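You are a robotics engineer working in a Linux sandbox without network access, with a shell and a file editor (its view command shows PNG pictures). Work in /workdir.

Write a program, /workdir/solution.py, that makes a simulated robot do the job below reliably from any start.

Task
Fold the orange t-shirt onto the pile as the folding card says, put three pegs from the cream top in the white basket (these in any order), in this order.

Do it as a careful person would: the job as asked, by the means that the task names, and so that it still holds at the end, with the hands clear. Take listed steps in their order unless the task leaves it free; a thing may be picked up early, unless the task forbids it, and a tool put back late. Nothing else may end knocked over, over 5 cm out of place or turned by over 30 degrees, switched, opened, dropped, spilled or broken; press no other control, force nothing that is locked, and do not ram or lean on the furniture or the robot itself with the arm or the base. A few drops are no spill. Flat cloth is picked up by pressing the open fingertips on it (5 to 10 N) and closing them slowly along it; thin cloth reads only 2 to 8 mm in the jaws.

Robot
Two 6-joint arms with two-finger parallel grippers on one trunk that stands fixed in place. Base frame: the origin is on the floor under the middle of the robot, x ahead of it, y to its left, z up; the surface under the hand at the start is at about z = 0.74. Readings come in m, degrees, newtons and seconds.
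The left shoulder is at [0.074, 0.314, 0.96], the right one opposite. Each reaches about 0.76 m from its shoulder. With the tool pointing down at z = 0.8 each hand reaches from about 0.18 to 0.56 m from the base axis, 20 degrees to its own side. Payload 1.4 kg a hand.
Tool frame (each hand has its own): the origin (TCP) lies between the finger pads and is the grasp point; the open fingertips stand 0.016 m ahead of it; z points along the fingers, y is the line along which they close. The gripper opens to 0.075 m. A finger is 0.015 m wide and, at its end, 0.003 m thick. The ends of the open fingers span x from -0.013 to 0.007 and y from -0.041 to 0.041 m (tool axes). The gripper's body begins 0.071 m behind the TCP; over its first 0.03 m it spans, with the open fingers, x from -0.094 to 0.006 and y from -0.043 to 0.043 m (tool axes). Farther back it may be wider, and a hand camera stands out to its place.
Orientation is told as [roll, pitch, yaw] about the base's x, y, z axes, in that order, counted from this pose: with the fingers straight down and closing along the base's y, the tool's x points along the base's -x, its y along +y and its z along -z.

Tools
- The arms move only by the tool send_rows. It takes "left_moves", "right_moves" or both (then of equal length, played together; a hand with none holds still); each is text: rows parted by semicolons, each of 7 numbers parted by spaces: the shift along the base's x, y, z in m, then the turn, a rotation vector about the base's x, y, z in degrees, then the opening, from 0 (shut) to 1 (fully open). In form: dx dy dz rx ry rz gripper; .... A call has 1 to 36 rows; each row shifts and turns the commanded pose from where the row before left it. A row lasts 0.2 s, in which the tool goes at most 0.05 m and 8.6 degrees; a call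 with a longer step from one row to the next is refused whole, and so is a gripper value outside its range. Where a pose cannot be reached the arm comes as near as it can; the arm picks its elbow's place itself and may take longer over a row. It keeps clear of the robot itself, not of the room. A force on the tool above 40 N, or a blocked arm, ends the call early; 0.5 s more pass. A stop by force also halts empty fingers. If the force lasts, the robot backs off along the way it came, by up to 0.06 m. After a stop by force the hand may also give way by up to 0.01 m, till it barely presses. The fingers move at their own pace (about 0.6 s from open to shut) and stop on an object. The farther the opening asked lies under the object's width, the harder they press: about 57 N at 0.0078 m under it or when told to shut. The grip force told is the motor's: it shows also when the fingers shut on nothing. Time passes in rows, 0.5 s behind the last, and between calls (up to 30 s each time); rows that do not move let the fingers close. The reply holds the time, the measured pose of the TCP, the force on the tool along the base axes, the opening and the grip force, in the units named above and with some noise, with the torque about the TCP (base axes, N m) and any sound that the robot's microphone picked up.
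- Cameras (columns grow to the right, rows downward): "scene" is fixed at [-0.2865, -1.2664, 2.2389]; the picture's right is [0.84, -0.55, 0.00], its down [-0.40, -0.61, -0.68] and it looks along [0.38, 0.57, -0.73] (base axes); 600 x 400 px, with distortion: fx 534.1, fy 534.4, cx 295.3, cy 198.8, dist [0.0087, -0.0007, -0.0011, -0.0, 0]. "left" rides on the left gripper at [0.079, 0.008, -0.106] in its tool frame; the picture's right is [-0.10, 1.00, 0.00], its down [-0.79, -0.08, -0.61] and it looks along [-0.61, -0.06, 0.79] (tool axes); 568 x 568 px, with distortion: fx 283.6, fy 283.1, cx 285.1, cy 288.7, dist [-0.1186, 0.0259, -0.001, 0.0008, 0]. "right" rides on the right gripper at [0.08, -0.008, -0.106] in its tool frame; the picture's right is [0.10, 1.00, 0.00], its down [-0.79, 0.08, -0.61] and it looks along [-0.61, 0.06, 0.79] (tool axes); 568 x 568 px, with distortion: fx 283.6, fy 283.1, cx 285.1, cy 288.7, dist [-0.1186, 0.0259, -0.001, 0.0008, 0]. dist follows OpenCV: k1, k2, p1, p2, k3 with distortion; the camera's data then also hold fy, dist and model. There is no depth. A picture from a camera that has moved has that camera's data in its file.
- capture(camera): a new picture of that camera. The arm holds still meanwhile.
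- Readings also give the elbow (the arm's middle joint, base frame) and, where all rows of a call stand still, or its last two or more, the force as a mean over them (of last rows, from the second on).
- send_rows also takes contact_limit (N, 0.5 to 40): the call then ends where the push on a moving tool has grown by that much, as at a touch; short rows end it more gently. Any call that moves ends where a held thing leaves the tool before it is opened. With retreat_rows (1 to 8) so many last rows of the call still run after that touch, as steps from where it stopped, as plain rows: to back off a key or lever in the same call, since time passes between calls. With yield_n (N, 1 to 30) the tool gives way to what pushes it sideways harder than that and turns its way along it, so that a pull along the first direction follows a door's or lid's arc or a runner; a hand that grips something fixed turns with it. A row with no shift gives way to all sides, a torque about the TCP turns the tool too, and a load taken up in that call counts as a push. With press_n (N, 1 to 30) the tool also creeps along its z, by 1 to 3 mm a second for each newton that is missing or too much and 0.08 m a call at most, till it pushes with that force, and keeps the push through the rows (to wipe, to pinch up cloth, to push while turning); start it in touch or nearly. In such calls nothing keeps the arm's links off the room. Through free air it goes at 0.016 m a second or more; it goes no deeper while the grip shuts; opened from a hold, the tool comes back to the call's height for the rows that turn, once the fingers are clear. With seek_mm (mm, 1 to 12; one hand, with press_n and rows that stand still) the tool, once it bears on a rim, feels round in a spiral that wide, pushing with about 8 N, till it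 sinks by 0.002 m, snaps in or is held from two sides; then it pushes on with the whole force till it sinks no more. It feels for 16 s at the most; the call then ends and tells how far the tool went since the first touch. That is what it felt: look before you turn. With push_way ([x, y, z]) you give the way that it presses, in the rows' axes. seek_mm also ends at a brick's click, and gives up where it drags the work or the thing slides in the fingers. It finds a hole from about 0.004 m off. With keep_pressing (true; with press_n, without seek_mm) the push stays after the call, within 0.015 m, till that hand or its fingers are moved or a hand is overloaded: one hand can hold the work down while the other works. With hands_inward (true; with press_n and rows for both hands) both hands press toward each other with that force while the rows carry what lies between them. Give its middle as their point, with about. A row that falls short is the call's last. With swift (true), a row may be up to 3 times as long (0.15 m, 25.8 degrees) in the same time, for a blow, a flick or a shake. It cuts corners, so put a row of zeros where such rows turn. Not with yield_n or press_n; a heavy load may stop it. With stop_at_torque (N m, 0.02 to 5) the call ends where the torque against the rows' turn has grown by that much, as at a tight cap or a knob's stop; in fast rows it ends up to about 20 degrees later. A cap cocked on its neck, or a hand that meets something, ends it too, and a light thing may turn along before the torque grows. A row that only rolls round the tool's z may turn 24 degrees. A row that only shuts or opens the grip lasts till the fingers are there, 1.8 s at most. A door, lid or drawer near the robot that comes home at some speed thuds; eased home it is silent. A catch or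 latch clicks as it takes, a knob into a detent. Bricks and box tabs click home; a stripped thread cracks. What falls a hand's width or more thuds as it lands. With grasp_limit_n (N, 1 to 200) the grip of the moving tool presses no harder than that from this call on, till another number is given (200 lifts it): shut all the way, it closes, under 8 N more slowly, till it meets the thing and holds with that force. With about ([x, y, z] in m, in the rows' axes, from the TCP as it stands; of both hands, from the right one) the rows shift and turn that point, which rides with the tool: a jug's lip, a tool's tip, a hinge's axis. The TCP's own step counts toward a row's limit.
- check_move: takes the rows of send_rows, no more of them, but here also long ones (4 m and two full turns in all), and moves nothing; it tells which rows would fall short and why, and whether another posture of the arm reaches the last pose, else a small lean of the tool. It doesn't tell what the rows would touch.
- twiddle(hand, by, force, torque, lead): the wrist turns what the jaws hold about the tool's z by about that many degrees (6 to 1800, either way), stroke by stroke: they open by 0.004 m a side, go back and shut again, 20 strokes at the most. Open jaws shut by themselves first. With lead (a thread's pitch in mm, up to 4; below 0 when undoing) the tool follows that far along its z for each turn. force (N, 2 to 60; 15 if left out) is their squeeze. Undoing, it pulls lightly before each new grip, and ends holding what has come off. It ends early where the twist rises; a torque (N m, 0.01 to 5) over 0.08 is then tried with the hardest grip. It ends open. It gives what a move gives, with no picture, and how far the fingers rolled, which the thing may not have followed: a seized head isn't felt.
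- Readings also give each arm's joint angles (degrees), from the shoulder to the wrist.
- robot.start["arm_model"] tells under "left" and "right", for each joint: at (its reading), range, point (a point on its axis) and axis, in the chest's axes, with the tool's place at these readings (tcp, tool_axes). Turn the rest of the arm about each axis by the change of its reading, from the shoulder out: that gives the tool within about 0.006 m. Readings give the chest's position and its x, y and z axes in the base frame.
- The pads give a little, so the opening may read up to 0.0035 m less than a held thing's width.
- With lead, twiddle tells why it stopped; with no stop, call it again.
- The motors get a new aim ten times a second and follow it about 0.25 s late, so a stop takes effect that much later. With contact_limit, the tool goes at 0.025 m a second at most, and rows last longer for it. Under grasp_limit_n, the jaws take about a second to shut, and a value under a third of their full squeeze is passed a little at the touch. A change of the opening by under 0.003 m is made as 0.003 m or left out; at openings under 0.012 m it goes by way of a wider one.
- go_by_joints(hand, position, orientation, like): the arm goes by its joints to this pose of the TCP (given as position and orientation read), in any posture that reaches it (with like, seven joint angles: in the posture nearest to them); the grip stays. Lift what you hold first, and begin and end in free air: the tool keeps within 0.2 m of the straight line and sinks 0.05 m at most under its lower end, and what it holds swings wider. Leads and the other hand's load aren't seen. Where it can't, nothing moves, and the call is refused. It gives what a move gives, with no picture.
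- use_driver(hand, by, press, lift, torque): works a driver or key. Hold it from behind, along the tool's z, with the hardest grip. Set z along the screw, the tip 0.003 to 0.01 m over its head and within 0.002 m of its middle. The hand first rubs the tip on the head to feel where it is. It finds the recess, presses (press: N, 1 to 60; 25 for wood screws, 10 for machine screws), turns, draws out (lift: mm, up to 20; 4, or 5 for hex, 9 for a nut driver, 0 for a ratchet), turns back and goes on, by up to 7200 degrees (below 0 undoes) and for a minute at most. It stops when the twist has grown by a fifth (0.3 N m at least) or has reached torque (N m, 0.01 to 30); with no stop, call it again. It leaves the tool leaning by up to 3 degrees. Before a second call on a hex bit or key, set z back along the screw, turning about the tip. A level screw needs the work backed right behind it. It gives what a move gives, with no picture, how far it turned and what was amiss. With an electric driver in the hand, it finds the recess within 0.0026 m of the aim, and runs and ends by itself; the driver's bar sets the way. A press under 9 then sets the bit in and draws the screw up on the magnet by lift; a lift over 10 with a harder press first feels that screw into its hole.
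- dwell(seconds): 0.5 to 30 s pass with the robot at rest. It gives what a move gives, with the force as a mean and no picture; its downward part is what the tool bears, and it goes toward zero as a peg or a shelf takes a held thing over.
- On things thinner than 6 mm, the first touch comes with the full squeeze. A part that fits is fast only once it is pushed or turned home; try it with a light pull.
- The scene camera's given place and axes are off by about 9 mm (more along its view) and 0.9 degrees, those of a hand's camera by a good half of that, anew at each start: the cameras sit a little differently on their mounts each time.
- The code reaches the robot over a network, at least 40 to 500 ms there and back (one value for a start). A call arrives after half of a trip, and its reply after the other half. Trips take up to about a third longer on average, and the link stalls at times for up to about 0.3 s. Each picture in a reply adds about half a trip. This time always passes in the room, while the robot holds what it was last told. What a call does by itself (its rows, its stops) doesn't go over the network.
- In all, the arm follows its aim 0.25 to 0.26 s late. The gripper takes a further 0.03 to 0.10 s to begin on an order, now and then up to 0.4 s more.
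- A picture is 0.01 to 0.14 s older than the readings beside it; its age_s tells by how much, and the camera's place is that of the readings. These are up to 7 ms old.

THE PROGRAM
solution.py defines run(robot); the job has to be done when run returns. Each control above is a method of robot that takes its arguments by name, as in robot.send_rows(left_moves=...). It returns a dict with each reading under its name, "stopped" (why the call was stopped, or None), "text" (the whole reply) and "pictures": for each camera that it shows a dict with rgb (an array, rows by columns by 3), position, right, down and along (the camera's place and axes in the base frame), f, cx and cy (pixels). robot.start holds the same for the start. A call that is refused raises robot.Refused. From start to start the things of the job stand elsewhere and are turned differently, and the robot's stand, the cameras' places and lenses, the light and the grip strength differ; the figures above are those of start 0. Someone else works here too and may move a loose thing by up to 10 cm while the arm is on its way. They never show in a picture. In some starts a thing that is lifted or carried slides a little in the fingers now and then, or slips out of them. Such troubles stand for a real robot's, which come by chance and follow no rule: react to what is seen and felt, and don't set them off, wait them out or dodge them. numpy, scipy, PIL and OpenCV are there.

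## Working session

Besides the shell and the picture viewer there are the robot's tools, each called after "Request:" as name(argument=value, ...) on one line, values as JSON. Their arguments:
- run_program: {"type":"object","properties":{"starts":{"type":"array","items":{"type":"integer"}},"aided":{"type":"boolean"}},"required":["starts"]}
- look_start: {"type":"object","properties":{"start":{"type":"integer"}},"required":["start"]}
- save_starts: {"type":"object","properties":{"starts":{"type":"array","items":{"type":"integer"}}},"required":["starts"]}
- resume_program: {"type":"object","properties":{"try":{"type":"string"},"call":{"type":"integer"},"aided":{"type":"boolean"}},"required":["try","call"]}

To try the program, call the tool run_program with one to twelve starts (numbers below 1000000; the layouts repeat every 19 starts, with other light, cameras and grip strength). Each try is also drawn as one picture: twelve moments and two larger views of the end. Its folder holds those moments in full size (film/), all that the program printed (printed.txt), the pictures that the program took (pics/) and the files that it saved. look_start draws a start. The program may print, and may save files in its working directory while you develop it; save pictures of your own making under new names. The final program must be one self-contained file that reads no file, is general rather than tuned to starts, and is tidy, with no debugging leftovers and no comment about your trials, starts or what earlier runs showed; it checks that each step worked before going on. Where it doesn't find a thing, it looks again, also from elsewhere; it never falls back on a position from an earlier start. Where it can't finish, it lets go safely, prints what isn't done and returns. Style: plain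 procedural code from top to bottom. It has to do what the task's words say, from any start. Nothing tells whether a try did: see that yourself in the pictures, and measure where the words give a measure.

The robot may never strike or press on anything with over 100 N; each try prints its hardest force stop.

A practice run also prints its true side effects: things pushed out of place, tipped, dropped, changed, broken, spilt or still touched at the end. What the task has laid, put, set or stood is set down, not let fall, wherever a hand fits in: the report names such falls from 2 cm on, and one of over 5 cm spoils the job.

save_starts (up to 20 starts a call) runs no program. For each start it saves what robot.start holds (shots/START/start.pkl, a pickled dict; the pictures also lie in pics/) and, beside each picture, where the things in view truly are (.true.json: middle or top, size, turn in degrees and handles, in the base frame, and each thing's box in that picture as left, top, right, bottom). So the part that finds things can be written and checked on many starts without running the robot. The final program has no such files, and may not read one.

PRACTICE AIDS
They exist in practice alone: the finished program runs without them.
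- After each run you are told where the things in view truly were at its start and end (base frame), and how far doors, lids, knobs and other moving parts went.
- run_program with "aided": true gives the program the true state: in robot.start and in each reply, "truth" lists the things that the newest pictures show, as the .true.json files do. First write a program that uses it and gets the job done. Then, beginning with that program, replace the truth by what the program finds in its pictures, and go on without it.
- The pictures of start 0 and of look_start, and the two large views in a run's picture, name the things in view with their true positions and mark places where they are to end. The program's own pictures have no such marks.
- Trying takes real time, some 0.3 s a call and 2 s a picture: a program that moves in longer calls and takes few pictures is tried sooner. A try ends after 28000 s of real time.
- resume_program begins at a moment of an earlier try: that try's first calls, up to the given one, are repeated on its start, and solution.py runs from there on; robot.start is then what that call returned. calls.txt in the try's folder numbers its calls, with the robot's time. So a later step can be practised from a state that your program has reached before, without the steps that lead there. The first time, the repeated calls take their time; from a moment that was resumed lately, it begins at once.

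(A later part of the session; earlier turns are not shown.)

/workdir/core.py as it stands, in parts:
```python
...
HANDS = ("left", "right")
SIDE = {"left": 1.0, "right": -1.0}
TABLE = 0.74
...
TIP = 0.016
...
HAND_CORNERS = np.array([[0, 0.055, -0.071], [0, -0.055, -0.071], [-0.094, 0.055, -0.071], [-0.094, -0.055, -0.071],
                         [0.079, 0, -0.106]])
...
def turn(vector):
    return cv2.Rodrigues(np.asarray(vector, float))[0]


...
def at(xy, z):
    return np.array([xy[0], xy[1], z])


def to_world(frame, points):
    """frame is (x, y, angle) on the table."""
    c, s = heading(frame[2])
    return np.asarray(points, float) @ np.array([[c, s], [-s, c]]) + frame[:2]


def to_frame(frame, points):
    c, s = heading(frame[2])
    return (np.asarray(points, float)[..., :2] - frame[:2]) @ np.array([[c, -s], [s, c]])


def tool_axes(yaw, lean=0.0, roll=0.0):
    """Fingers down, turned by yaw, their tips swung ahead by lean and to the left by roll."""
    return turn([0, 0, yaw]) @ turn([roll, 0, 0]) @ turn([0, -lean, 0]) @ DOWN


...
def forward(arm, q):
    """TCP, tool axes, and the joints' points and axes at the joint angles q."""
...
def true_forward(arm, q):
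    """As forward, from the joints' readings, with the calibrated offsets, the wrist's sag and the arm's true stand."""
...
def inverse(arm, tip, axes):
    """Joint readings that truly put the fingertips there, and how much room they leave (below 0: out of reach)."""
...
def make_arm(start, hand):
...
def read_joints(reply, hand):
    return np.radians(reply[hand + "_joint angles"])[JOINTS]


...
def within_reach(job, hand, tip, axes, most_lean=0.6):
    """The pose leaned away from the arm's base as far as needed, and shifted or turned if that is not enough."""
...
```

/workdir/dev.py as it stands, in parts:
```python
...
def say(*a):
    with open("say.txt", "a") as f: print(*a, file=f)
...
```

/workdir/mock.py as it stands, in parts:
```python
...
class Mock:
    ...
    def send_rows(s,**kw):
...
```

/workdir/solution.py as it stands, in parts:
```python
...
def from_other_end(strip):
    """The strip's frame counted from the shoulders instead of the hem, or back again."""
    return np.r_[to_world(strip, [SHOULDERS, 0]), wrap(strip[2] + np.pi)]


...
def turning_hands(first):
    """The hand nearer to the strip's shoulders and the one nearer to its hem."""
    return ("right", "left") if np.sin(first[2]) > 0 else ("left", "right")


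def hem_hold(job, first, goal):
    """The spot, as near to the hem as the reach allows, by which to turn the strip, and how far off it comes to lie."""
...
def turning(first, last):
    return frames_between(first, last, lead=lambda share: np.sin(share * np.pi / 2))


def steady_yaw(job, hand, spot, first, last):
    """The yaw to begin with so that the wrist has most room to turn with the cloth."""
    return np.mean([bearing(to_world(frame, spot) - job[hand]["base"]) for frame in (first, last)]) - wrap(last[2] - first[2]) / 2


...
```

View /workdir/v/a.png

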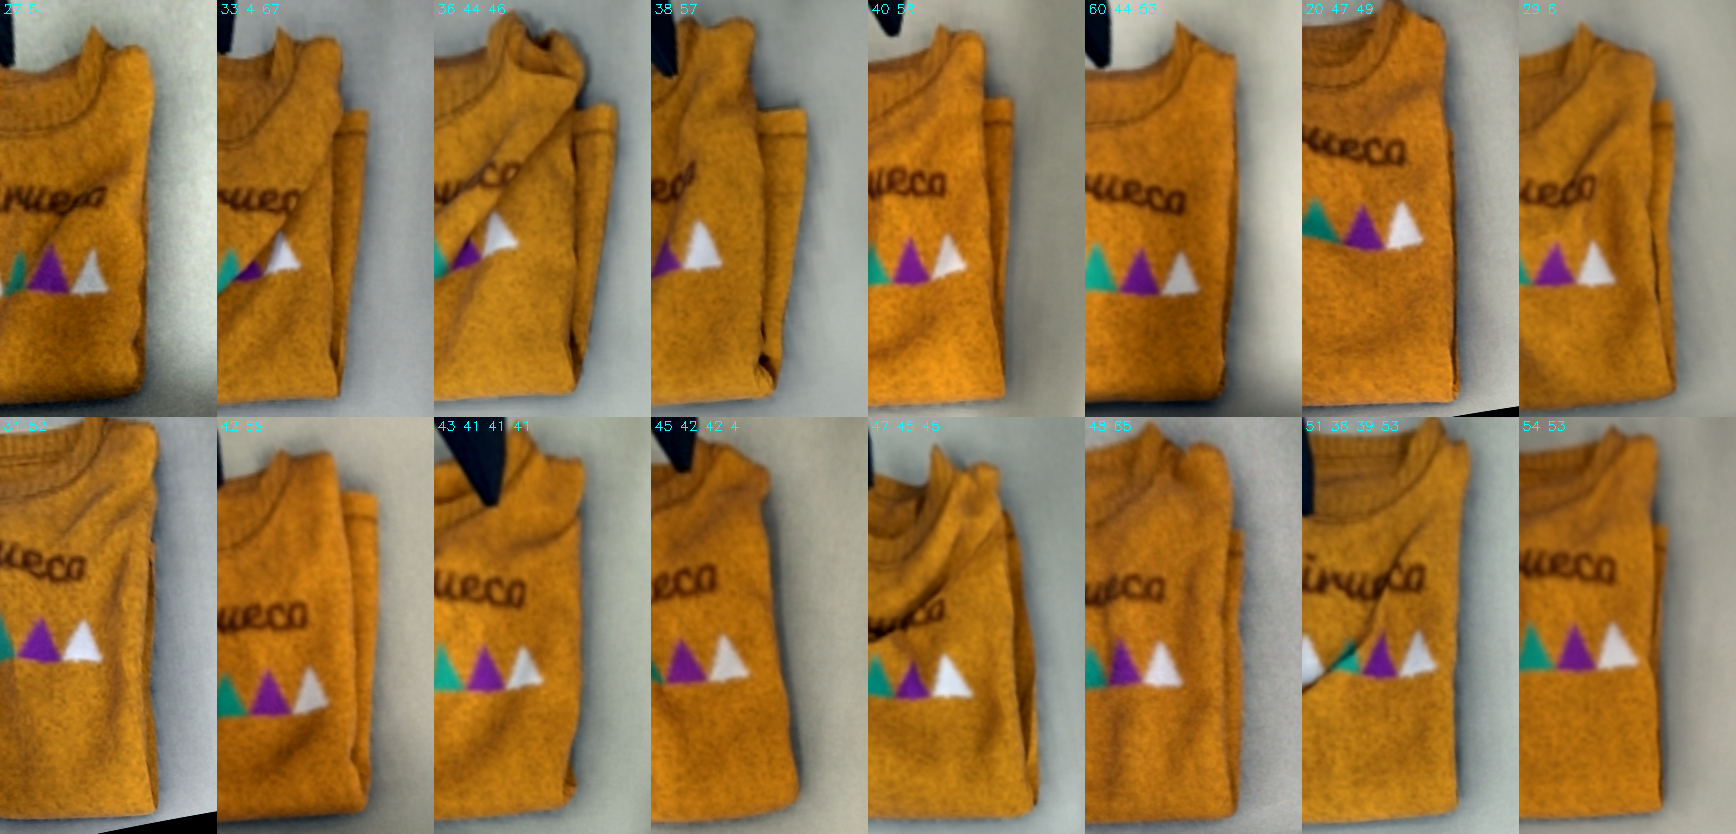

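View /workdir/v/b.png

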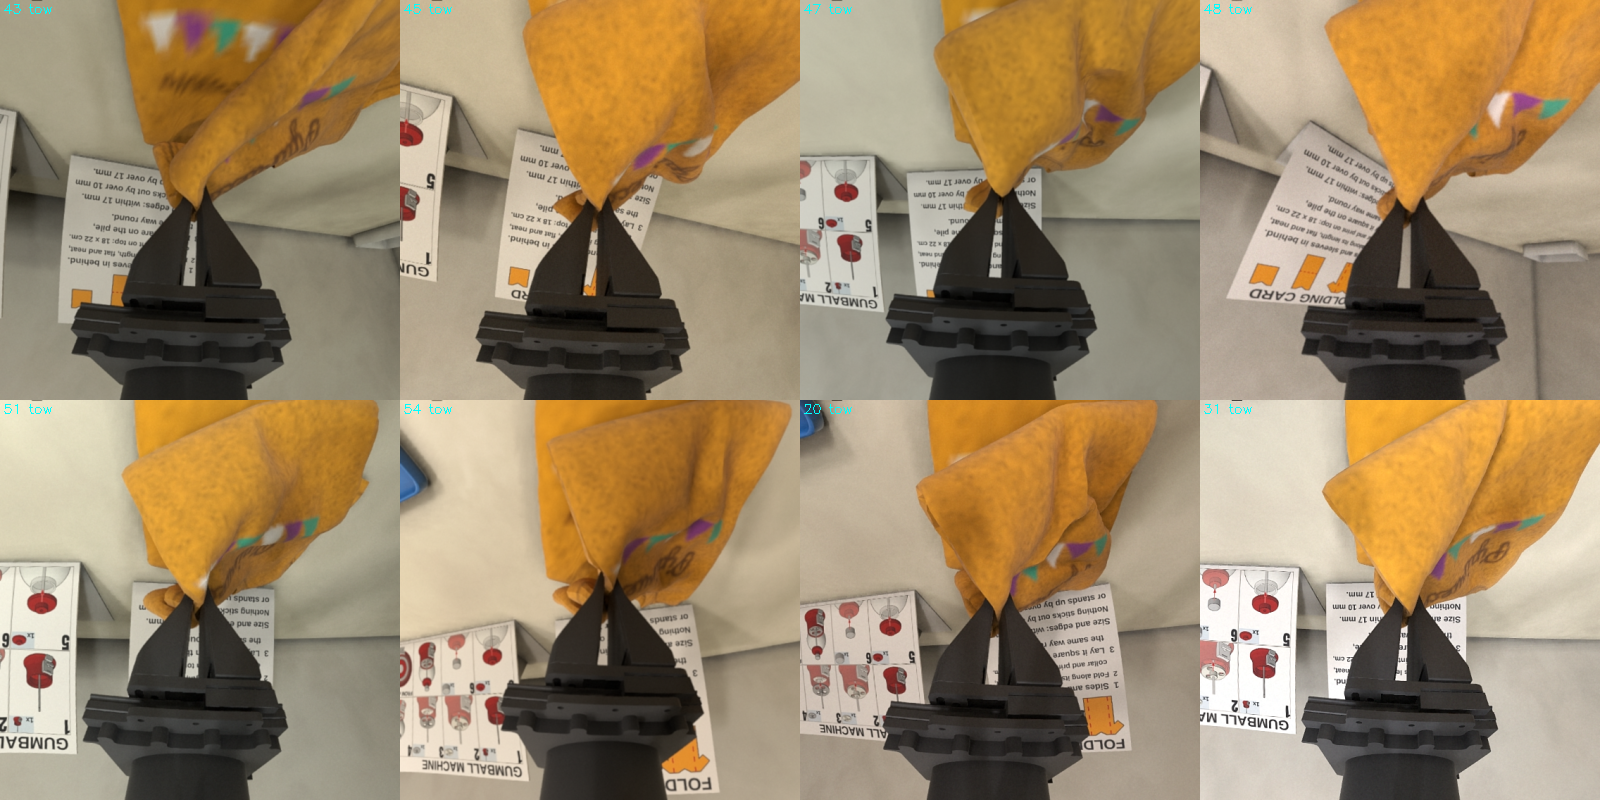

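```bash
cd /workdir && nproc; for r in runs/021_*; do echo $r; awk '/MARK survey/,/MARK far/' $r/say.txt | grep -E '^(grasp|NEAR|SLID|WIDTH|pinched|end|unfolded|far flap)' | cut -c1-170; done; U='(-0.04,0.47)' V='(-0.28,0.28)' python3 tv.py v/a.png 6 0.0018 near,slid runs/021_*
```

```text
2
runs/021_start43
grasp left 0.0 0.0 lean 0 yaw -94
grasp right 0.016 0.28 lean 0 yaw -78
pinched [0.0032, 0.0035] [49.8, 5.7] l [ 6.3 -1.6 -1.2] rot [-1.4 -0.1  0.4] r [-3.9  0.3 -0.5] rot [ 1.8  0.8 -1. ]
end l [ 0.5 -2.9  0.6] rot [-0.6 -0.4  0.5] r [ 2.5 -1.7 -0. ] rot [0.5 0.5 0.3]
unfolded left 0
unfolded right 0
NEAR [0.0735 0.1003]
far flap place 0.0 [-0.1417  0.    ] 270.0
SLID [ 14.6061  -1.6586 -23.2299]
grasp left 0.0 0.0 lean 21 yaw -91
grasp right 0.0 0.28 lean 0 yaw 73
pinched [0.0041, 0.002] [17.6, 46.7] l [0.8 1.6 0.3] rot [-0.6  0.8 -0.1] r [ 3.2  0.6 -0.7] rot [ 0.6  0.  -0.6]
end l [-1.8 -4.1  3.5] rot [ 0.1 -0.7 -0.4] r [-3.   1.3 -2.9] rot [-0.7 -0.  -0.5]
unfolded left 0
unfolded right 0
WIDTH [0.1653 0.2008]
runs/021_start45
grasp left 0.0 0.0 lean 0 yaw -101
grasp right 0.0 0.28 lean 0 yaw -265
pinched [0.003, 0.002] [53.2, 56.4] l [ 6.4 -2.2 -2. ] rot [-1.5  0.1  0.1] r [-2.2 -0.4  0.4] rot [-1.4 -0.  -0.1]
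end l [ 1.3 -1.2  3.6] rot [-0.3 -0.   0.3] r [3.4 3.2 2.5] rot [-0.2  0.1 -0.6]
unfolded left 0
unfolded right 0
NEAR [0.0758 0.0924]
far flap place 0.0 [-0.1835  0.    ] 270.0
SLID [8.8495 2.5126 4.6451]
grasp left 0.0 0.0 lean 21 yaw -90
grasp right 0.0 0.5 lean 25 yaw 62
pinched [0.0027, 0.0023] [55.8, 56.1] l [-5.3  4.1 -2. ] rot [0.1 1.3 0.1] r [-5.2  0.  -1.8] rot [-0.9  1.3 -0.2]
end l [-3.7 -0.6  2. ] rot [ 0.  -0.8 -0.3] r [0.5 1.6 2.2] rot [-0.5 -0.7  0.2]
unfolded left 0
unfolded right 0
WIDTH [0.1675 0.1917]
runs/021_start47
grasp left 0.0 0.0 lean 0 yaw -97
grasp right 0.024 0.5 lean 0 yaw -69
pinched [0.0022, 0.002] [57.4, 46.5] l [5.5 1.7 0.5] rot [-1.2  0.5  0.4] r [-4.2  0.5 -0.7] rot [ 1.2  0.7 -0.6]
end l [ 1.2 -0.9  4.2] rot [-0.3 -0.4  0.7] r [ 0.6 -0.3  0.9] rot [0.  0.5 0.1]
unfolded left 0
unfolded right 0
NEAR [0.0884 0.0973]
far flap place 0.0 [-0.1383  0.    ] 270.0
SLID [ 10.6384   1.303  -11.958 ]
grasp left 0.0 0.0 lean 23 yaw -91
grasp right 0.0 0.28 lean 0 yaw 73
pinched [0.0017, 0.002] [53.3, 59.8] l [-4.1  3.9 -2.2] rot [0.3 1.  0.3] r [5.3 0.2 0.1] rot [ 0.6 -0.2 -0.2]
end l [-1.9 -1.1  0.5] rot [ 0.3 -0.8 -0.1] r [-1.   3.4 -1. ] rot [-0.8  0.1 -0.1]
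unfolded left 0
unfolded right 0
WIDTH [0.1868 0.1917]
runs/021_start48
grasp left 0.0 0.28 lean 2 yaw -104
grasp right 0.0 0.0 lean 0 yaw -88
pinched [0.0027, 0.0024] [49.9, 49.9] l [2.1 0.6 0.1] rot [-0.4 -0.4  0.1] r [ 5.6 -0.6 -0.2] rot [-1.7 -0.1  0.2]
end l [-2.4  2.9  0.2] rot [0.5 0.3 0.4] r [ 0.9 -0.1  3.4] rot [-0.6 -0.   0.4]
unfolded left 0
unfolded right 0
NEAR [0.0789 0.0927]
far flap place 0.2846663937352488 [-0.1704  0.14  ] 89.99999999999999
SLID [ 9.7438 -1.2033 11.1616]
grasp left 0.0 0.28 lean 32 yaw -73
grasp right 0.0 0.0 lean 0 yaw -89
pinched [0.0019, 0.003] [50.3, 49.8] l [-12.2  -0.9  -3.2] rot [ 1.5  1.3 -1.7] r [-11.8   0.5  -0.9] rot [ 2.1  0.  -0.1]
end l [-4.1 -0.3 -1.4] rot [ 0.4 -0.2 -0.3] r [-2.1 -0.  -1.6] rot [ 0.1  0.3 -0.7]
unfolded left 0
unfolded right 0
WIDTH [0.1806 0.1962]
runs/021_start51
grasp left 0.0 0.7 lean 18 yaw 58
grasp right 0.0 0.0 lean 0 yaw -82
pinched [0.0028, 0.0025] [48.4, 48.5] l [-1.1  3.2 -1.6] rot [-0.8 -1.  -0.8] r [ 6.2  0.3 -0.8] rot [-1.  -0.   0.6]
end l [-0.9 -7.   6.8] rot [ 0.8  1.  -0.3] r [5.  0.7 1.5] rot [-0.7  0.2  0.6]
unfolded left 0
unfolded right 0
NEAR [0.0765 0.0745]
far flap place 0.06627457280347374 [-0.1362  0.08  ] 90.0
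SLID [10.9202 -0.5398 20.7697]
grasp left 0.0 0.28 lean 23 yaw -73
grasp right 0.0 0.0 lean 0 yaw -269
pinched [0.0017, 0.0031] [55.8, 59.8] l [-10.4  -0.6  -1.4] rot [ 1.5  0.9 -0.8] r [0.9 2.  0.6] rot [ 0.  -0.4 -0.7]
end l [-4.3 -1.1 -3.7] rot [ 0.7 -0.5 -0.2] r [-1.9 -1.8  0.3] rot [-0.2 -0.2  0.7]
unfolded left 0
unfolded right 0
WIDTH [0.1603 0.1804]
runs/021_start54
grasp left 0.0 0.0 lean 0 yaw -85
grasp right 0.0 0.28 lean 0 yaw -69
pinched [0.0027, 0.0024] [58.3, 57.5] l [ 4.   1.  -0.1] rot [-1.1  0.4  0.1] r [ 2.6  0.  -1. ] rot [0.4 0.1 0.1]
end l [ 1.4 -1.9  2.6] rot [-0.5 -0.1  0.2] r [ 7.  -0.9  4.2] rot [-0.6  0.2  0.3]
unfolded left 0
unfolded right 0
NEAR [0.0893 0.0947]
far flap place 0.0 [-0.1602  0.    ] 270.0
SLID [ 4.2789  2.0512 13.7851]
grasp left 0.0 0.0 lean 0 yaw -89
grasp right 0.0 0.28 lean 28 yaw 75
pinched [0.0032, 0.0015] [50.5, 57.5] l [-3.   0.1 -1.2] rot [ 0.5 -0.   0.3] r [-1.9 -0.4 -0.3] rot [ 1.  -0.1 -1.2]
end l [-1.1  2.1 -2.2] rot [ 0.7  0.4 -0.5] r [-6.4  1.9 -7.1] rot [-0.3 -0.8 -0.1]
unfolded left 0
unfolded right 0
WIDTH [0.1762 0.1734]
```

View /workdir/v/a.png

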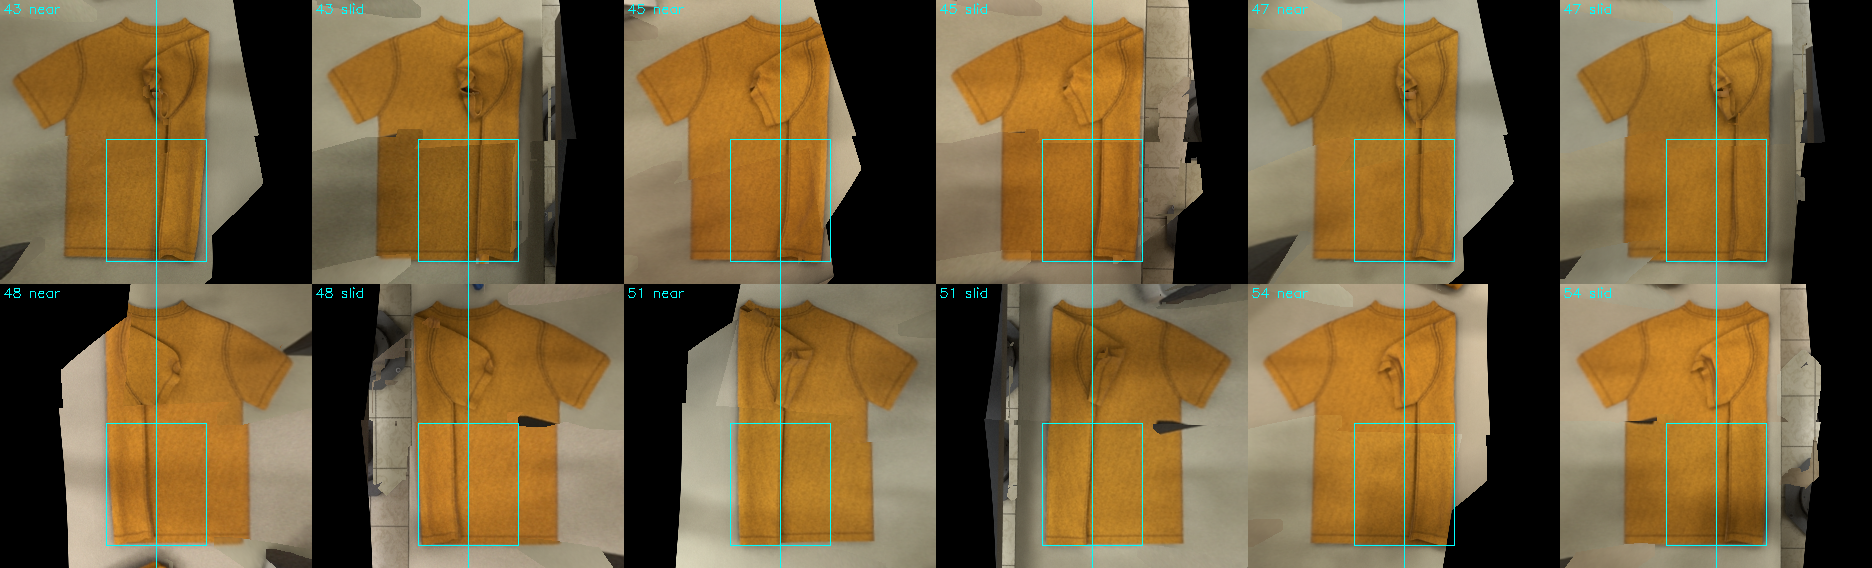

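```bash
cd /workdir && for r in runs/021_*; do echo $r; awk '/MARK turned/,/MARK half/' $r/say.txt | grep -E '^(above|down|pinched|half end)' | cut -c1-170; awk '/MARK staged/,/MARK done/' $r/say.txt | grep -E '^(above|towed|laid)' | cut -c1-170; done; cat clear.py | head -40; cat sh.py
```

```text
runs/021_start43
above l [-1.6  4.2  0.2] rot [ 0.   0.5 -0.1] r [-5.1 -2.1 -2.2] rot [-0.9  0.5  0.1]
down l [ 0.4  2.9 -1.8] rot [-0.2  1.  -0.1] r [-2.5 -1.  -1.5] rot [-1.5  0.6  0.3]
pinched [0.0026, 0.0029] [50.1, 50.9] l [ 0.3  2.3 -2.9] rot [-0.7  1.   0.1] r [ 3.1  0.1 -1.2] rot [-0.3  0.6 -0.1]
half end l [ 0.4 -1.9  0.6] rot [-0.1  0.3  0.1] r [2.9 1.4 4.9] rot [ 0.1  0.3 -0.2]
above r [-4.6  0.6 -0.9] rot [0.1 0.7 0.2]
above r [-7.4 -0.1 -1.4] rot [0.3 1.1 0.2]
above r [-5.6 -3.3 -2.1] rot [0.4 1.  0.1]
towed r [ 1.8  5.5 -0.2] rot [-0.3  0.8  0.3]
laid r [-0.2  6.   4.7] rot [-1.4  0.5  0.9]
runs/021_start45
above l [-0.2  3.7  2.6] rot [ 0.   0.1 -0.1] r [-4.5  0.3 -0.3] rot [-0.7  0.4 -0.1]
down l [-1.4  5.5 -2.9] rot [-0.   1.4  0. ] r [-2.9 -1.  -0.4] rot [-1.3  0.3  0.3]
pinched [0.0042, 0.0033] [51.5, 56.1] l [ 4.8  6.2 -1.8] rot [-1.9  1.3  0.1] r [5.  0.5 0.2] rot [ 0.2  0.3 -0.5]
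half end l [ 1.  -3.7  4.3] rot [ 0.  -0.4  0.3] r [ 5.6 -0.7  6.8] rot [0.4 0.4 0.1]
above r [-3.2  1.8  1. ] rot [0.1 0.5 0.2]
above r [-4.6 -0.5 -0.2] rot [0.3 0.8 0.1]
above r [-5.5  0.9  0.7] rot [0.2 0.6 0.3]
towed r [1.6 0.9 4.1] rot [0.2 0.7 0.1]
laid r [1.4 8.7 7.3] rot [-1.3  0.3  0.7]
runs/021_start47
above l [1.1 0.5 3.7] rot [-0.2 -0.2 -0.2] r [-0.9  1.1  0.8] rot [-0.3  0.3  0.1]
down l [-1.8  4.6 -0.3] rot [-0.1  0.8 -0.1] r [-4.5 -0.4 -2.3] rot [-1.2  0.2  0.3]
pinched [0.0017, 0.0] [58.4, 32.0] l [-15.2   1.7  -2.4] rot [ 2.1  1.  -0.1] r [-13.9  -3.2  -3.6] rot [-3.2  0.3  1.3]
above l [-2.8  1.5  1.1] rot [-0.2  0.4  0.6] r [-2.9  1.4  0. ] rot [-0.7  0.1  0.5]
down l [ 0.4  2.  -0.6] rot [-0.3  0.6  0.8] r [-2.2  0.  -2.4] rot [-1.1  0.1 -0.1]
pinched [0.0042, 0.0022] [46.4, 50.0] l [ 7.   3.1 -0.8] rot [-2.1  0.5  1.1] r [ 4.4  1.  -2.6] rot [ 0.2  0.3 -0.8]
half end l [ 0.8 -1.8  1.8] rot [-0.3  0.2  0.2] r [ 3.  -1.8  2.9] rot [-0.1  0.2 -0.1]
above r [-2.9  2.5 -0.1] rot [-0.2  1.   0.1]
above r [-4.7  2.3  0.3] rot [0.2 0.9 0.3]
towed r [4.2 1.1 1.2] rot [-0.6  0.3  0.5]
laid r [3.9 7.1 5.4] rot [-1.4  0.3  0.7]
runs/021_start48
above l [0.9 3.2 0.7] rot [-0.1  0.3  0. ] r [1.  0.3 0.5] rot [ 0.1  0.1 -0.1]
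down l [-2.6  1.3 -0.8] rot [ 0.5  0.7 -0.5] r [-1.9 -2.   0.2] rot [ 0.1  0.5 -0.1]
pinched [0.0027, 0.0038] [49.5, 49.9] l [ 2.8 -2.6 -0.1] rot [-0.9  0.5 -0.1] r [8.6 0.  1.2] rot [ 2.4 -0.2 -0.9]
half end l [-3.8 -5.8  5.9] rot [ 0.8 -0.2 -0.2] r [-0.1  3.6  4.7] rot [ 0.1 -0.6 -0.5]
above r [-4.4  0.5 -1.1] rot [ 0.5  1.2 -0.3]
towed r [1.8 4.7 2.2] rot [-0.4  0.9  0.7]
laid r [3.6 2.7 6.5] rot [-1.2  0.2  0.5]
runs/021_start51
above l [-16.7  13.7 -16.7] rot [-3.7  1.8  0. ] r [-15.9   0.6 -10.5] rot [-3.   1.1  0.4]
down l [-2.8  1.7 -0.1] rot [-3.5  2.   0.1] r [-5.2  1.2  0.3] rot [-3.8  1.3  0.3]
pinched [0.0, 0.0028] [38.6, 60.3] l [-6.8 -0.1 -2. ] rot [-2.3  1.9 -0.1] r [-1.9  2.4 -0.2] rot [-3.2  0.9 -0.1]
above l [-18.   14.2 -17.2] rot [-3.6  1.7 -0.1]
down l [-1.7 -0.5 -0.9] rot [-3.7  1.6  0.1]
pinched [0.0031] [60.1] l [-2.9 -1.4 -1.6] rot [-3.4  1.6  0. ]
half end l [-8.3 -0.2 -1.3] rot [-3.1  1.1 -0.4] r [-1.9  6.8  5.2] rot [-2.7 -0.1 -0.2]
above r [-15.9   5.7  -5.9] rot [-2.7  0.8  0.5]
above r [-15.9   3.5  -7.2] rot [-2.3  0.6  0.7]
above r [-15.8   3.3  -7.6] rot [-2.1  0.6  0.6]
towed r [-0.4  1.7  1.4] rot [-2.8  0.7  0.1]
laid r [3.8 6.4 5.6] rot [-3.6 -0.  -0. ]
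runs/021_start54
above l [1.1 0.8 1.1] rot [-0.1 -0.2 -0.2] r [ 0.6  1.2 -0.8] rot [-0.3  0.2 -0.3]
down l [-1.4  2.9 -0.9] rot [ 0.   0.4 -0.1] r [-0.9 -1.2 -0.9] rot [-0.4  0.4 -0.5]
pinched [0.0034, 0.0032] [57.8, 57.8] l [ 3.9  3.4 -0.1] rot [-1.5  0.2 -0. ] r [9.3 2.8 0.1] rot [ 1.8  0.2 -1.9]
half end l [ 2.  -5.1  5.8] rot [-0.6 -1.5  0.4] r [-3.5  3.1  6.5] rot [-0.6 -0.7  0.3]
above r [-0.9  2.4  2.8] rot [-0.  -0.  -0.1]
towed r [  1.1   0.1 -12.2] rot [-0.4  1.  -0.5]
laid r [2.8 4.1 5.3] rot [-1.   0.1 -0.8]
import pickle,sys,glob
from core import *
def bones(arm,q):
    tcp,tool,P,D=forward(arm,q)
    w=P[4]+D[4]*((P[5]-P[4])@D[4])
    return {'upper':(P[1],P[2]),'fore':(P[2],P[3]),'link':(P[3],w),'hand':(w,tcp-0.09*tool[:,2]),'body':(tcp+tool@[-0.05,0,-0.1],tcp+tool@[0,0,-0.1]),'cam':(tcp+tool@[0.08,0,-0.106],)*2,'tip':(tcp,tcp)}
def dist(a,b):
    s=np.linspace(0,1,15)[:,None]; A=a[0]+s*(a[1]-a[0]);B=b[0]+s*(b[1]-b[0]); return np.linalg.norm(A[:,None]-B,axis=-1).min()
for run in sorted(glob.glob('runs/013*')):
    L=pickle.load(open(run+'/log.pkl','rb')); st=L[0][2]; arm={h:make_arm(st,h) for h in HANDS}; n=0
    for i,(a,b,c) in enumerate(L):
        if 'left_joint angles' not in c: continue
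        B={h:bones(arm[h],read_joints(c,h)) for h in HANDS}
        d=sorted((round(dist(x,y),3),k,m) for k,x in B['left'].items() for m,y in B['right'].items())
        meet='other arm' in c['text']
        if (meet and n<3) or (not meet and d[0][0]<0.15 and n<3): print(run[-8:],i,'MEET' if meet else 'ok',[(float(a),b,c) for a,b,c in d[:4]]); n+=meet
# sh.py out runs... : close top view of the shoulders before the half fold, left camera and right camera, with the finger spots
import sys,pickle,os,re
from core import *
T=[];cell=.0007
for run in sys.argv[2:]:
    S=pickle.load(open(run+'/shots.pkl','rb')); f=pickle.load(open(f'{run}/mark_turned.pkl','rb'))[2]['shirt']
    txt=open(run+'/say.txt').read(); w=re.search(r'MARK turned.*?pinched (\[.*?\])',txt,re.S).group(1)
    U,V=(-.03,.09),(-.12,.12); G=grid(f,U,V,cell); vs={v['name']:v for t,v in S if t=='turned'}
    a,b=(sample(vs[h],vs[h]['rgb'],G,.746) for h in ('right','left')); n=a.shape[1]//2; im=np.hstack([a[:,:n],b[:,n:]]).copy()
    P=lambda u,v:(int((v-V[0])/cell),int((u-U[0])/cell)); g=.075 if '020' in run else .072
    for s in (1,-1):
        for u in (-.007,.035): cv2.line(im,P(u,s*(g-.013)),P(u,s*(g+.007)),(0,255,255),1)
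    im=np.ascontiguousarray(im[::-1,::-1]); cv2.putText(im,run[5:8]+' '+run.split('start')[-1]+' '+w,(3,13),0,0.45,(0,255,255),1); T.append(im)
while len(T)%4: T.append(T[0]*0)
cv2.imwrite(sys.argv[1],np.vstack([np.hstack(T[i:i+4]) for i in range(0,len(T),4)])[:,:,::-1])
```

```bash
cd /workdir && cat > /tmp/cl.py <<'E'
import pickle,sys,glob
sys.path.insert(0,'/workdir')
from core import *
def bones(arm,q):
    tcp,tool,P,D=forward(arm,q)
    w=P[4]+D[4]*((P[5]-P[4])@D[4])
    return {'upper':(P[1],P[2]),'fore':(P[2],P[3]),'link':(P[3],w),'hand':(w,tcp-0.09*tool[:,2]),'body':(tcp+tool@[-0.06,0,-0.09],tcp+tool@[0,0,-0.09]),'cam':(tcp+tool@[0.08,0,-0.106],tcp+tool@[0.0,0,-0.15]),'tip':(tcp,tcp)}
def dist(a,b):
    s=np.linspace(0,1,15)[:,None]; A=a[0]+s*(a[1]-a[0]);B=b[0]+s*(b[1]-b[0]); return np.linalg.norm(A[:,None]-B,axis=-1).min()
for run in sorted(glob.glob('/workdir/runs/0(19|20|21)*'.replace('(19|20|21)','[12][019]'))):
    try: L=pickle.load(open(run+'/log.pkl','rb'))
    except Exception: continue
    st=L[0][2]; arm={h:make_arm(st,h) for h in HANDS}; best=None
    for i,(a,b,c) in enumerate(L):
        if 'left_joint angles' not in c: continue
        meet='other arm' in c['text']
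        if np.linalg.norm(np.subtract(c['left_position'],c['right_position']))>.35: continue
        B={h:bones(arm[h],read_joints(c,h)) for h in HANDS}
        d=sorted((round(float(dist(x,y)),3),k,m) for k,x in B['left'].items() for m,y in B['right'].items())
        if meet: print(run[-11:],i,'MEET',d[:4],[l for l in c['text'].split('\n') if 'other arm' in l][0][:300])
        elif best is None or d[0][0]<best[1][0][0]: best=(i,d[:4])
    print(run[-11:],'closest ok',best)
E
python3 /tmp/cl.py
```

```text
/010_start0 closest ok None
011_start16 closest ok (46, [(0.183, 'body', 'link'), (0.186, 'body', 'fore'), (0.187, 'body', 'hand'), (0.187, 'tip', 'body')])
011_start18 closest ok (30, [(0.179, 'body', 'body'), (0.209, 'body', 'hand'), (0.209, 'body', 'link'), (0.21, 'hand', 'body')])
011_start37 closest ok (50, [(0.18, 'tip', 'body'), (0.19, 'body', 'link'), (0.193, 'body', 'hand'), (0.194, 'body', 'fore')])
011_start56 closest ok (76, [(0.157, 'body', 'tip'), (0.163, 'body', 'body'), (0.186, 'link', 'body'), (0.189, 'hand', 'body')])
/011_start6 closest ok (74, [(0.153, 'body', 'tip'), (0.159, 'body', 'body'), (0.178, 'tip', 'tip'), (0.18, 'body', 'hand')])
011_start75 closest ok (48, [(0.171, 'tip', 'body'), (0.187, 'body', 'link'), (0.189, 'body', 'hand'), (0.192, 'body', 'fore')])
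019_start27 64 MEET [(0.138, 'hand', 'body'), (0.139, 'link', 'body'), (0.142, 'body', 'body'), (0.148, 'cam', 'body')] right hand out of reach, approached as far as the arm can: row 1 (row 1: the arm would meet the other arm; short by 0.003 m and 0.0 degrees)
019_start27 65 MEET [(0.13, 'hand', 'body'), (0.13, 'link', 'body'), (0.133, 'body', 'body'), (0.143, 'cam', 'body')] right hand out of reach, approached as far as the arm can: row 1 (row 1: the arm would meet the other arm; short by 0.003 m and 0.0 degrees)
019_start27 closest ok (71, [(0.11, 'body', 'body'), (0.152, 'tip', 'tip'), (0.159, 'hand', 'body'), (0.162, 'body', 'hand')])
019_start33 72 MEET [(0.099, 'body', 'body'), (0.112, 'tip', 'body'), (0.122, 'body', 'hand'), (0.122, 'body', 'link')] right hand out of reach, approached as far as the arm can: row 2 (row 2: the arm would meet the other arm; short by 0.005 m and 1.0 degrees)
019_start33 closest ok (73, [(0.096, 'body', 'body'), (0.11, 'tip', 'body'), (0.12, 'body', 'hand'), (0.12, 'body', 'link')])
019_start36 closest ok (79, [(0.098, 'body', 'body'), (0.125, 'tip', 'body'), (0.132, 'body', 'hand'), (0.132, 'body', 'link')])
019_start38 closest ok (79, [(0.111, 'tip', 'body'), (0.118, 'body', 'body'), (0.129, 'body', 'hand'), (0.129, 'body', 'link')])
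019_start40 closest ok (75, [(0.11, 'body', 'body'), (0.154, 'tip', 'tip'), (0.161, 'body', 'hand'), (0.161, 'hand', 'body')])
019_start60 closest ok (69, [(0.116, 'body', 'body'), (0.163, 'tip', 'tip'), (0.166, 'hand', 'body'), (0.167, 'body', 'hand')])
020_start20 closest ok (81, [(0.111, 'body', 'body'), (0.152, 'tip', 'tip'), (0.161, 'hand', 'body'), (0.162, 'body', 'hand')])
020_start24 closest ok (78, [(0.128, 'body', 'body'), (0.175, 'hand', 'body'), (0.177, 'link', 'body'), (0.179, 'body', 'tip')])
020_start26 closest ok (79, [(0.104, 'body', 'body'), (0.144, 'tip', 'tip'), (0.151, 'body', 'hand'), (0.154, 'body', 'link')])
020_start29 closest ok (63, [(0.103, 'body', 'body'), (0.147, 'tip', 'tip'), (0.154, 'body', 'hand'), (0.154, 'hand', 'body')])
020_start31 closest ok (82, [(0.113, 'body', 'body'), (0.136, 'tip', 'tip'), (0.163, 'body', 'tip'), (0.164, 'hand', 'body')])
020_start42 closest ok (64, [(0.106, 'body', 'body'), (0.148, 'tip', 'tip'), (0.156, 'hand', 'body'), (0.158, 'body', 'hand')])
021_start43 closest ok (78, [(0.122, 'body', 'body'), (0.166, 'tip', 'tip'), (0.171, 'body', 'tip'), (0.171, 'hand', 'body')])
021_start45 closest ok (69, [(0.118, 'body', 'body'), (0.149, 'tip', 'tip'), (0.168, 'tip', 'body'), (0.169, 'body', 'hand')])
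021_start47 closest ok (69, [(0.112, 'body', 'body'), (0.147, 'tip', 'tip'), (0.157, 'tip', 'body'), (0.16, 'body', 'hand')])
021_start48 closest ok (63, [(0.107, 'body', 'body'), (0.139, 'tip', 'tip'), (0.158, 'body', 'hand'), (0.158, 'hand', 'body')])
021_start51 56 MEET [(0.126, 'fore', 'fore'), (0.126, 'link', 'fore'), (0.136, 'body', 'hand'), (0.138, 'body', 'cam')] right hand out of reach, approached as far as the arm can: row 1 (row 1: the arm would meet the other arm; short by 0.005 m and 1.0 degrees)
021_start51 57 MEET [(0.122, 'fore', 'fore'), (0.122, 'link', 'fore'), (0.128, 'body', 'hand'), (0.13, 'body', 'cam')] left hand out of reach, approached as far as the arm can: row 1 (row 1: the arm would meet the other arm; short by 0.025 m and 1.0 degrees)
021_start51 closest ok (65, [(0.09, 'body', 'body'), (0.128, 'tip', 'tip'), (0.14, 'body', 'hand'), (0.142, 'hand', 'body')])
021_start54 closest ok (61, [(0.109, 'body', 'body'), (0.139, 'tip', 'tip'), (0.154, 'tip', 'body'), (0.158, 'body', 'hand')])
```

```bash
cd /workdir && (python3 mock.py 0 1 2 3 4 5 6 7 8 9 > /tmp/m1.txt 2>&1 &) ; python3 mock.py 10 11 12 13 14 15 16 17 18 > /tmp/m2.txt 2>&1; sleep 15; grep -h '^start' /tmp/m1.txt /tmp/m2.txt | cut -c1-200
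cat > /tmp/turn.py <<'E'
import sys,os,pickle,importlib.util
sys.path.insert(0,'/workdir'); os.chdir('/workdir')
from core import *
spec=importlib.util.spec_from_file_location('sol','/workdir/solution.py'); M=importlib.util.module_from_spec(spec); spec.loader.exec_module(M)
M.say=lambda *a:None
def bones(arm,tip,axes):
    tcp,tool,P,D=true_forward(arm,inverse(arm,tip,axes)[0])
    w=P[4]+D[4]*((P[5]-P[4])@D[4])
    return {'fore':(P[2],P[3]),'link':(P[3],w),'hand':(w,tcp-0.09*tool[:,2]),'body':(tcp+tool@[-0.06,0,-0.09],tcp+tool@[0,0,-0.09]),'cam':(tcp+tool@[0.08,0,-0.106],tcp+tool@[0.0,0,-0.15])}
def dist(a,b):
    s=np.linspace(0,1,15)[:,None]; A=a[0]+s*(a[1]-a[0]);B=b[0]+s*(b[1]-b[0]); return np.linalg.norm(A[:,None]-B,axis=-1).min()
BODY=np.vstack([HAND_CORNERS,[[0.1,0,-0.09],[0.079,0.025,-0.09],[0.079,-0.025,-0.09]]])
J=[]
for n in range(19):
    job=pickle.load(open(f'/tmp/mock_start{n}/mark_far.pkl','rb')); strip=M.from_other_end(job[2]['shirt']); job=job[1]
    J.append((n,job,strip,pickle.load(open(f'/tmp/mock_start{n}/mark_turned.pkl','rb'))[2]['shirt']))
for u,v,ln,lf in eval(sys.argv[1]):
    print('u,v,near lean,far lean',u,v,ln,lf); out=[]
    for n,job,strip,goal in J:
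        near,far=M.turning_hands(strip); w={'gap':(9,),'table':9,'short':0}
        holds={h:(s,M.steady_yaw(job,h,s,strip,goal),l) for h,s,l in ((near,[u,-SIDE[near]*v],ln),(far,M.hem_hold(job,strip,goal)[0],lf))}
        for frame in M.turning(strip,goal)[::-2]:
            B={}
            for h,(s,yaw,lean) in holds.items():
                want=at(to_world(frame,s),.744); tip,axes=M.within_reach(job,h,want,turn([-SIDE[h]*lean,0,0])@tool_axes(yaw+frame[2]-strip[2]),0.8)
                B[h]=bones(job[h],tip,axes); w['short']=max(w['short'],np.linalg.norm(tip-want)); w['table']=min(w['table'],(tip+(BODY-[0,0,TIP])@axes.T)[:,2].min()-TABLE)
            w['gap']=min(w['gap'],min((dist(x,y),k[0]+m[0]) for k,x in B['left'].items() for m,y in B['right'].items()))
        out.append('%d%s:%d%s t%d s%d'%(n,near[0],w['gap'][0]*1000,w['gap'][1],w['table']*1000,w['short']*1000))
    print('   ',' | '.join(out))
E
cp /tmp/turn.py turn.py; python3 turn.py "[(.11,-.058,.4,0),(.04,.0,.4,0),(.04,.02,.55,0),(.04,.02,.55,.3),(.04,.04,.6,.3)]"
```

```text
start 10 t 290.3 cpu 22 {'turned.arms': -39, 'packet.arms': -28, 'staged.arms': -23, 'pegs.table': -3} SHORT {('near', 'fold_over', 'left'): 6}
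start 11 t 271.0 cpu 15 {'turned.arms': -37, 'packet.arms': -28, 'staged.arms': -14, 'pegs.white ba': -11} SHORT {}
start 12 t 286.9 cpu 25 {'turned.arms': -39, 'packet.arms': -33, 'staged.arms': -24, 'pegs.table': -8} SHORT {}
start 13 t 277.6 cpu 19 {'turned.arms': -40, 'packet.arms': -33, 'staged.arms': -25} SHORT {}
start 14 t 274.6 cpu 19 {'far.white ba': 3, 'turned.arms': -39, 'packet.arms': -31, 'staged.arms': -20} SHORT {('done', 'pat', 'right'): 45}
start 15 t 271.5 cpu 13 {'turned.arms': -39, 'packet.arms': -27, 'staged.arms': -21} SHORT {}
start 16 t 286.9 cpu 17 {'turned.arms': -37, 'packet.arms': -32, 'staged.arms': -24} SHORT {}
start 17 t 274.6 cpu 18 {'turned.arms': -39, 'packet.arms': -30, 'staged.arms': -17} SHORT {}
start 18 t 273.4 cpu 23 {'turned.arms': -40, 'packet.arms': -29, 'staged.arms': -23, 'pegs.table': 2} SHORT {}Traceback (most recent call last):
  File "/workdir/turn.py", line 15, in <module>
    job=pickle.load(open(f'/tmp/mock_start{n}/mark_far.pkl','rb')); strip=M.from_other_end(job[2]['shirt']); job=job[1]
                    ~~~~^^^^^^^^^^^^^^^^^^^^^^^^^^^^^^^^^^^^^^^^^
FileNotFoundError: [Errno 2] No such file or directory: '/tmp/mock_start9/mark_far.pkl'
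```

```bash
cd /workdir && sleep 20; grep -h '^start' /tmp/m1.txt | cut -c1-200; python3 turn.py "[(.11,-.058,.4,0),(.04,.0,.4,0),(.04,.02,.55,0),(.04,.02,.55,.3),(.04,.04,.6,.3)]"
```

```text
start 0 t 267.8 cpu 18 {'turned.arms': -40, 'packet.arms': -27, 'staged.arms': -22, 'pegs.table': 2} SHORT {}
start 1 t 285.4 cpu 21 {'turned.arms': -39, 'packet.arms': -30, 'staged.arms': -15, 'pegs.table': 2} SHORT {('near', 'fold_over', 'left'): 6}
start 2 t 291.3 cpu 23 {'turned.arms': -38, 'packet.arms': -29, 'staged.arms': -21, 'pegs.table': -13} SHORT {('near', 'fold_over', 'left'): 6, ('turned', 'half_fold', 'left'): 6, ('done', 'pat', 'rig
start 3 t 276.0 cpu 17 {'turned.arms': -40, 'packet.arms': -28, 'staged.arms': -23, 'pegs.table': 3} SHORT {('near', 'fold_over', 'right'): 12}
start 4 t 276.7 cpu 25 {'turned.arms': -39, 'packet.arms': -27, 'staged.arms': -22, 'pegs.white ba': 4} SHORT {}
start 5 t 293.5 cpu 22 {'turned.arms': -40, 'packet.arms': -28, 'staged.arms': -22, 'pegs.table': -12} SHORT {('near', 'fold_over', 'right'): 6}
start 6 t 273.0 cpu 16 {'turned.arms': -37, 'packet.arms': -35, 'staged.arms': -29} SHORT {}
start 7 t 275.9 cpu 24 {'turned.arms': -37, 'packet.arms': -24, 'staged.arms': -12} SHORT {('done', 'pat', 'right'): 45}
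start 8 t 271.5 cpu 18 {'turned.arms': -40, 'packet.arms': -28, 'staged.arms': -23, 'pegs.folding ': 2} SHORT {('near', 'fold_over', 'right'): 12}
start 9 t 289.8 cpu 22 {'turned.arms': -39, 'packet.arms': -28, 'staged.arms': -21} SHORT {}
u,v,near lean,far lean 0.11 -0.058 0.4 0
    0l:143bh t58 s0 | 1l:151bb t44 s0 | 2l:138bc t62 s0 | 3r:141bb t52 s0 | 4l:148bb t45 s0 | 5r:129bb t47 s0 | 6r:150bb t45 s0 | 7r:149bb t23 s0 | 8r:141bb t52 s0 | 9r:136bb t45 s0 | 10l:156bh t62 s0 | 11l:139bb t46 s0 | 12l:149bb t45 s0 | 13l:141bh t50 s0 | 14l:143bc t45 s0 | 15r:122bb t46 s0 | 16r:145bb t50 s0 | 17l:152bb t46 s0 | 18r:138bb t52 s0
u,v,near lean,far lean 0.04 0.0 0.4 0
    0l:157lf t58 s0 | 1l:190bc t44 s0 | 2l:122ff t62 s8 | 3r:162fl t52 s0 | 4l:189bh t45 s0 | 5r:173lh t47 s0 | 6r:195hb t45 s0 | 7r:163bb t23 s0 | 8r:162fl t52 s0 | 9r:163bb t45 s0 | 10l:166ff t62 s0 | 11l:164bb t46 s0 | 12l:187lf t45 s0 | 13l:160lf t50 s0 | 14l:158lf t45 s0 | 15r:163bb t46 s0 | 16r:182bb t50 s0 | 17l:188lf t46 s0 | 18r:168fl t52 s0
u,v,near lean,far lean 0.04 0.02 0.55 0
    0l:170lf t42 s0 | 1l:190bc t42 s0 | 2l:141ff t42 s8 | 3r:173fl t42 s0 | 4l:191bh t42 s0 | 5r:177hb t28 s0 | 6r:198hb t41 s0 | 7r:162bb t23 s0 | 8r:172fl t42 s0 | 9r:165bb t26 s0 | 10l:183lf t42 s0 | 11l:166bb t40 s0 | 12l:190bc t42 s0 | 13l:171lf t42 s0 | 14l:171bc t43 s0 | 15r:163bb t28 s0 | 16r:185bb t36 s0 | 17l:190bc t42 s0 | 18r:179fl t36 s0
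u,v,near lean,far lean 0.04 0.02 0.55 0.3
    0l:203lf t42 s0 | 1l:224bh t29 s0 | 2l:168ff t42 s8 | 3r:207fl t37 s0 | 4l:225bb t30 s0 | 5r:197bb t28 s0 | 6r:223bb t31 s0 | 7r:187bb t11 s0 | 8r:207fl t37 s0 | 9r:189bb t26 s0 | 10l:215lf t42 s0 | 11l:191bb t32 s0 | 12l:222bh t28 s0 | 13l:206lf t34 s0 | 14l:203bc t30 s0 | 15r:184bb t28 s0 | 16r:208bb t33 s0 | 17l:225bh t32 s0 | 18r:215fl t36 s0
u,v,near lean,far lean 0.04 0.04 0.6 0.3
    0l:197lf t35 s0 | 1l:221bc t29 s0 | 2l:164ff t35 s6 | 3r:201fl t35 s2 | 4l:222bh t30 s0 | 5r:196bb t22 s8 | 6r:221bb t31 s0 | 7r:180bb t11 s0 | 8r:201fl t35 s2 | 9r:186bb t20 s0 | 10l:210lf t35 s0 | 11l:188bb t32 s0 | 12l:219bh t28 s0 | 13l:199lf t34 s2 | 14l:198bc t30 s0 | 15r:182bb t21 s8 | 16r:206bb t32 s0 | 17l:221bc t32 s0 | 18r:209fl t31 s8
```

```bash
cd /workdir && cat > tb.py <<'E'
# tb.py runs : where the packet's centre ends relative to the commanded and reached lay-down point
import pickle,sys,re,numpy as np
from core import *
np.set_printoptions(precision=0,suppress=True,linewidth=200)
for run in sys.argv[1:]:
    L=pickle.load(open(run+'/log.pkl','rb'))
    try: n,st,ex=pickle.load(open(run+'/mark_staged.pkl','rb')); nd,_,exd=pickle.load(open(run+'/mark_done.pkl','rb'))
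    except FileNotFoundError: continue
    shirt=lambda k:[t for a,b,c in L[:k+1] for t in c.get('truth',[]) if t['name']=='orange t-shirt' and 'centre' in t][-1]
    mine=lambda p:to_world(st['first'],to_frame(st['true0'],np.array(p)))
    f=ex['shirt']; pile=exd['pile']; g=np.r_[to_world(pile,[-.112,0]),pile[2]]
    def tip(k):
        tcp,ax=true_forward(st['right'],read_joints(L[k][2],'right'))[:2]; return tcp+TIP*ax[:,2]
    k=max(i for i,(a,b,c) in enumerate(L[:nd]) if 'grasp_limit_n' in b)
    txt=open(run+'/say.txt').read(); kl=int(re.findall(r'#(\d+) send_rows[^\n]*\nlaid',txt)[-1])
    c0=to_frame(f,mine(shirt(n)['centre'])); c1=to_frame(g,mine(shirt(nd)['centre'])); t0=to_frame(f,tip(k-1)); t1=to_frame(g,tip(kl))
    print(run[5:8],run.split('start')[-1].rjust(3),'open %.0f'%(L[k-1][2]['right_width']*1000),'w %.1f -> %.1f'%(L[k][2]['right_width']*1000,L[kl][2]['right_width']*1000),'COM0',c0*1000,'tip0',t0*1000,'COM1',c1*1000,'tip1',t1*1000,'z %.0f'%((tip(kl)[2]-.782)*1000),'lag',((c1-t1)-(c0-t0))*1000)
E
python3 tb.py runs/019_* runs/020_* runs/021_*
```

```text
019  27 open 40 w 5.0 -> 5.0 COM0 [95. -5.] tip0 [103. -73.] COM1 [86. -2.] tip1 [100. -70.] z 15 lag [-7.  0.]
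019  33 open 44 w 6.7 -> 6.5 COM0 [93. 12.] tip0 [103. -60.] COM1 [103.  15.] tip1 [104. -56.] z 17 lag [10. -1.]
019  36 open 44 w 4.6 -> 4.4 COM0 [96. -1.] tip0 [ 99. -82.] COM1 [104.  20.] tip1 [102. -73.] z 19 lag [ 6. 13.]
019  38 open 40 w 5.7 -> 5.6 COM0 [98.  7.] tip0 [103. -72.] COM1 [101.  14.] tip1 [ 99. -66.] z 18 lag [ 8. -0.]
019  40 open 40 w 5.8 -> 5.5 COM0 [94. 10.] tip0 [ 99. -69.] COM1 [107.   6.] tip1 [107. -63.] z 21 lag [ 5. -9.]
019  60 open 44 w 5.3 -> 5.3 COM0 [95. -2.] tip0 [100. -70.] COM1 [88. -2.] tip1 [100. -67.] z 15 lag [-7. -3.]
020  20 open 45 w 4.9 -> 4.8 COM0 [102.  -6.] tip0 [ 96. -70.] COM1 [113.  -7.] tip1 [104. -76.] z 17 lag [2. 5.]
020  26 open 48 w 3.8 -> 3.8 COM0 [39. -0.] tip0 [ 98. -54.] COM1 [73. 53.] tip1 [107. -62.] z 15 lag [25. 61.]
020  29 open 40 w 6.0 -> 5.6 COM0 [101.   2.] tip0 [ 98. -76.] COM1 [ 97. -10.] tip1 [105. -78.] z 20 lag [-11. -10.]
020  31 open 39 w 5.2 -> 5.2 COM0 [103.   0.] tip0 [ 98. -81.] COM1 [105.  -5.] tip1 [107. -85.] z 20 lag [-8. -1.]
020  42 open 41 w 5.9 -> 5.5 COM0 [96.  1.] tip0 [101. -78.] COM1 [98. -7.] tip1 [106. -83.] z 18 lag [-3. -2.]
021  43 open 46 w 4.1 -> 3.8 COM0 [105.  -3.] tip0 [113. -70.] COM1 [100.  30.] tip1 [119. -78.] z 17 lag [-10.  40.]
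021  45 open 46 w 4.0 -> 3.9 COM0 [102.   1.] tip0 [115. -62.] COM1 [112.  -1.] tip1 [120. -65.] z 19 lag [4. 1.]
021  47 open 43 w 4.5 -> 4.5 COM0 [103.  -3.] tip0 [114. -82.] COM1 [114.  -3.] tip1 [121. -86.] z 17 lag [4. 3.]
021  48 open 40 w 6.5 -> 5.9 COM0 [104.  -1.] tip0 [117. -78.] COM1 [110. -21.] tip1 [122. -89.] z 18 lag [ 1. -9.]
021  51 open 46 w 5.3 -> 5.3 COM0 [98. -1.] tip0 [111. -76.] COM1 [107.  -5.] tip1 [118. -82.] z 18 lag [2. 2.]
021  54 open 40 w 5.3 -> 4.9 COM0 [105.  -3.] tip0 [115. -73.] COM1 [101. -16.] tip1 [114. -79.] z 17 lag [-3. -7.]
```

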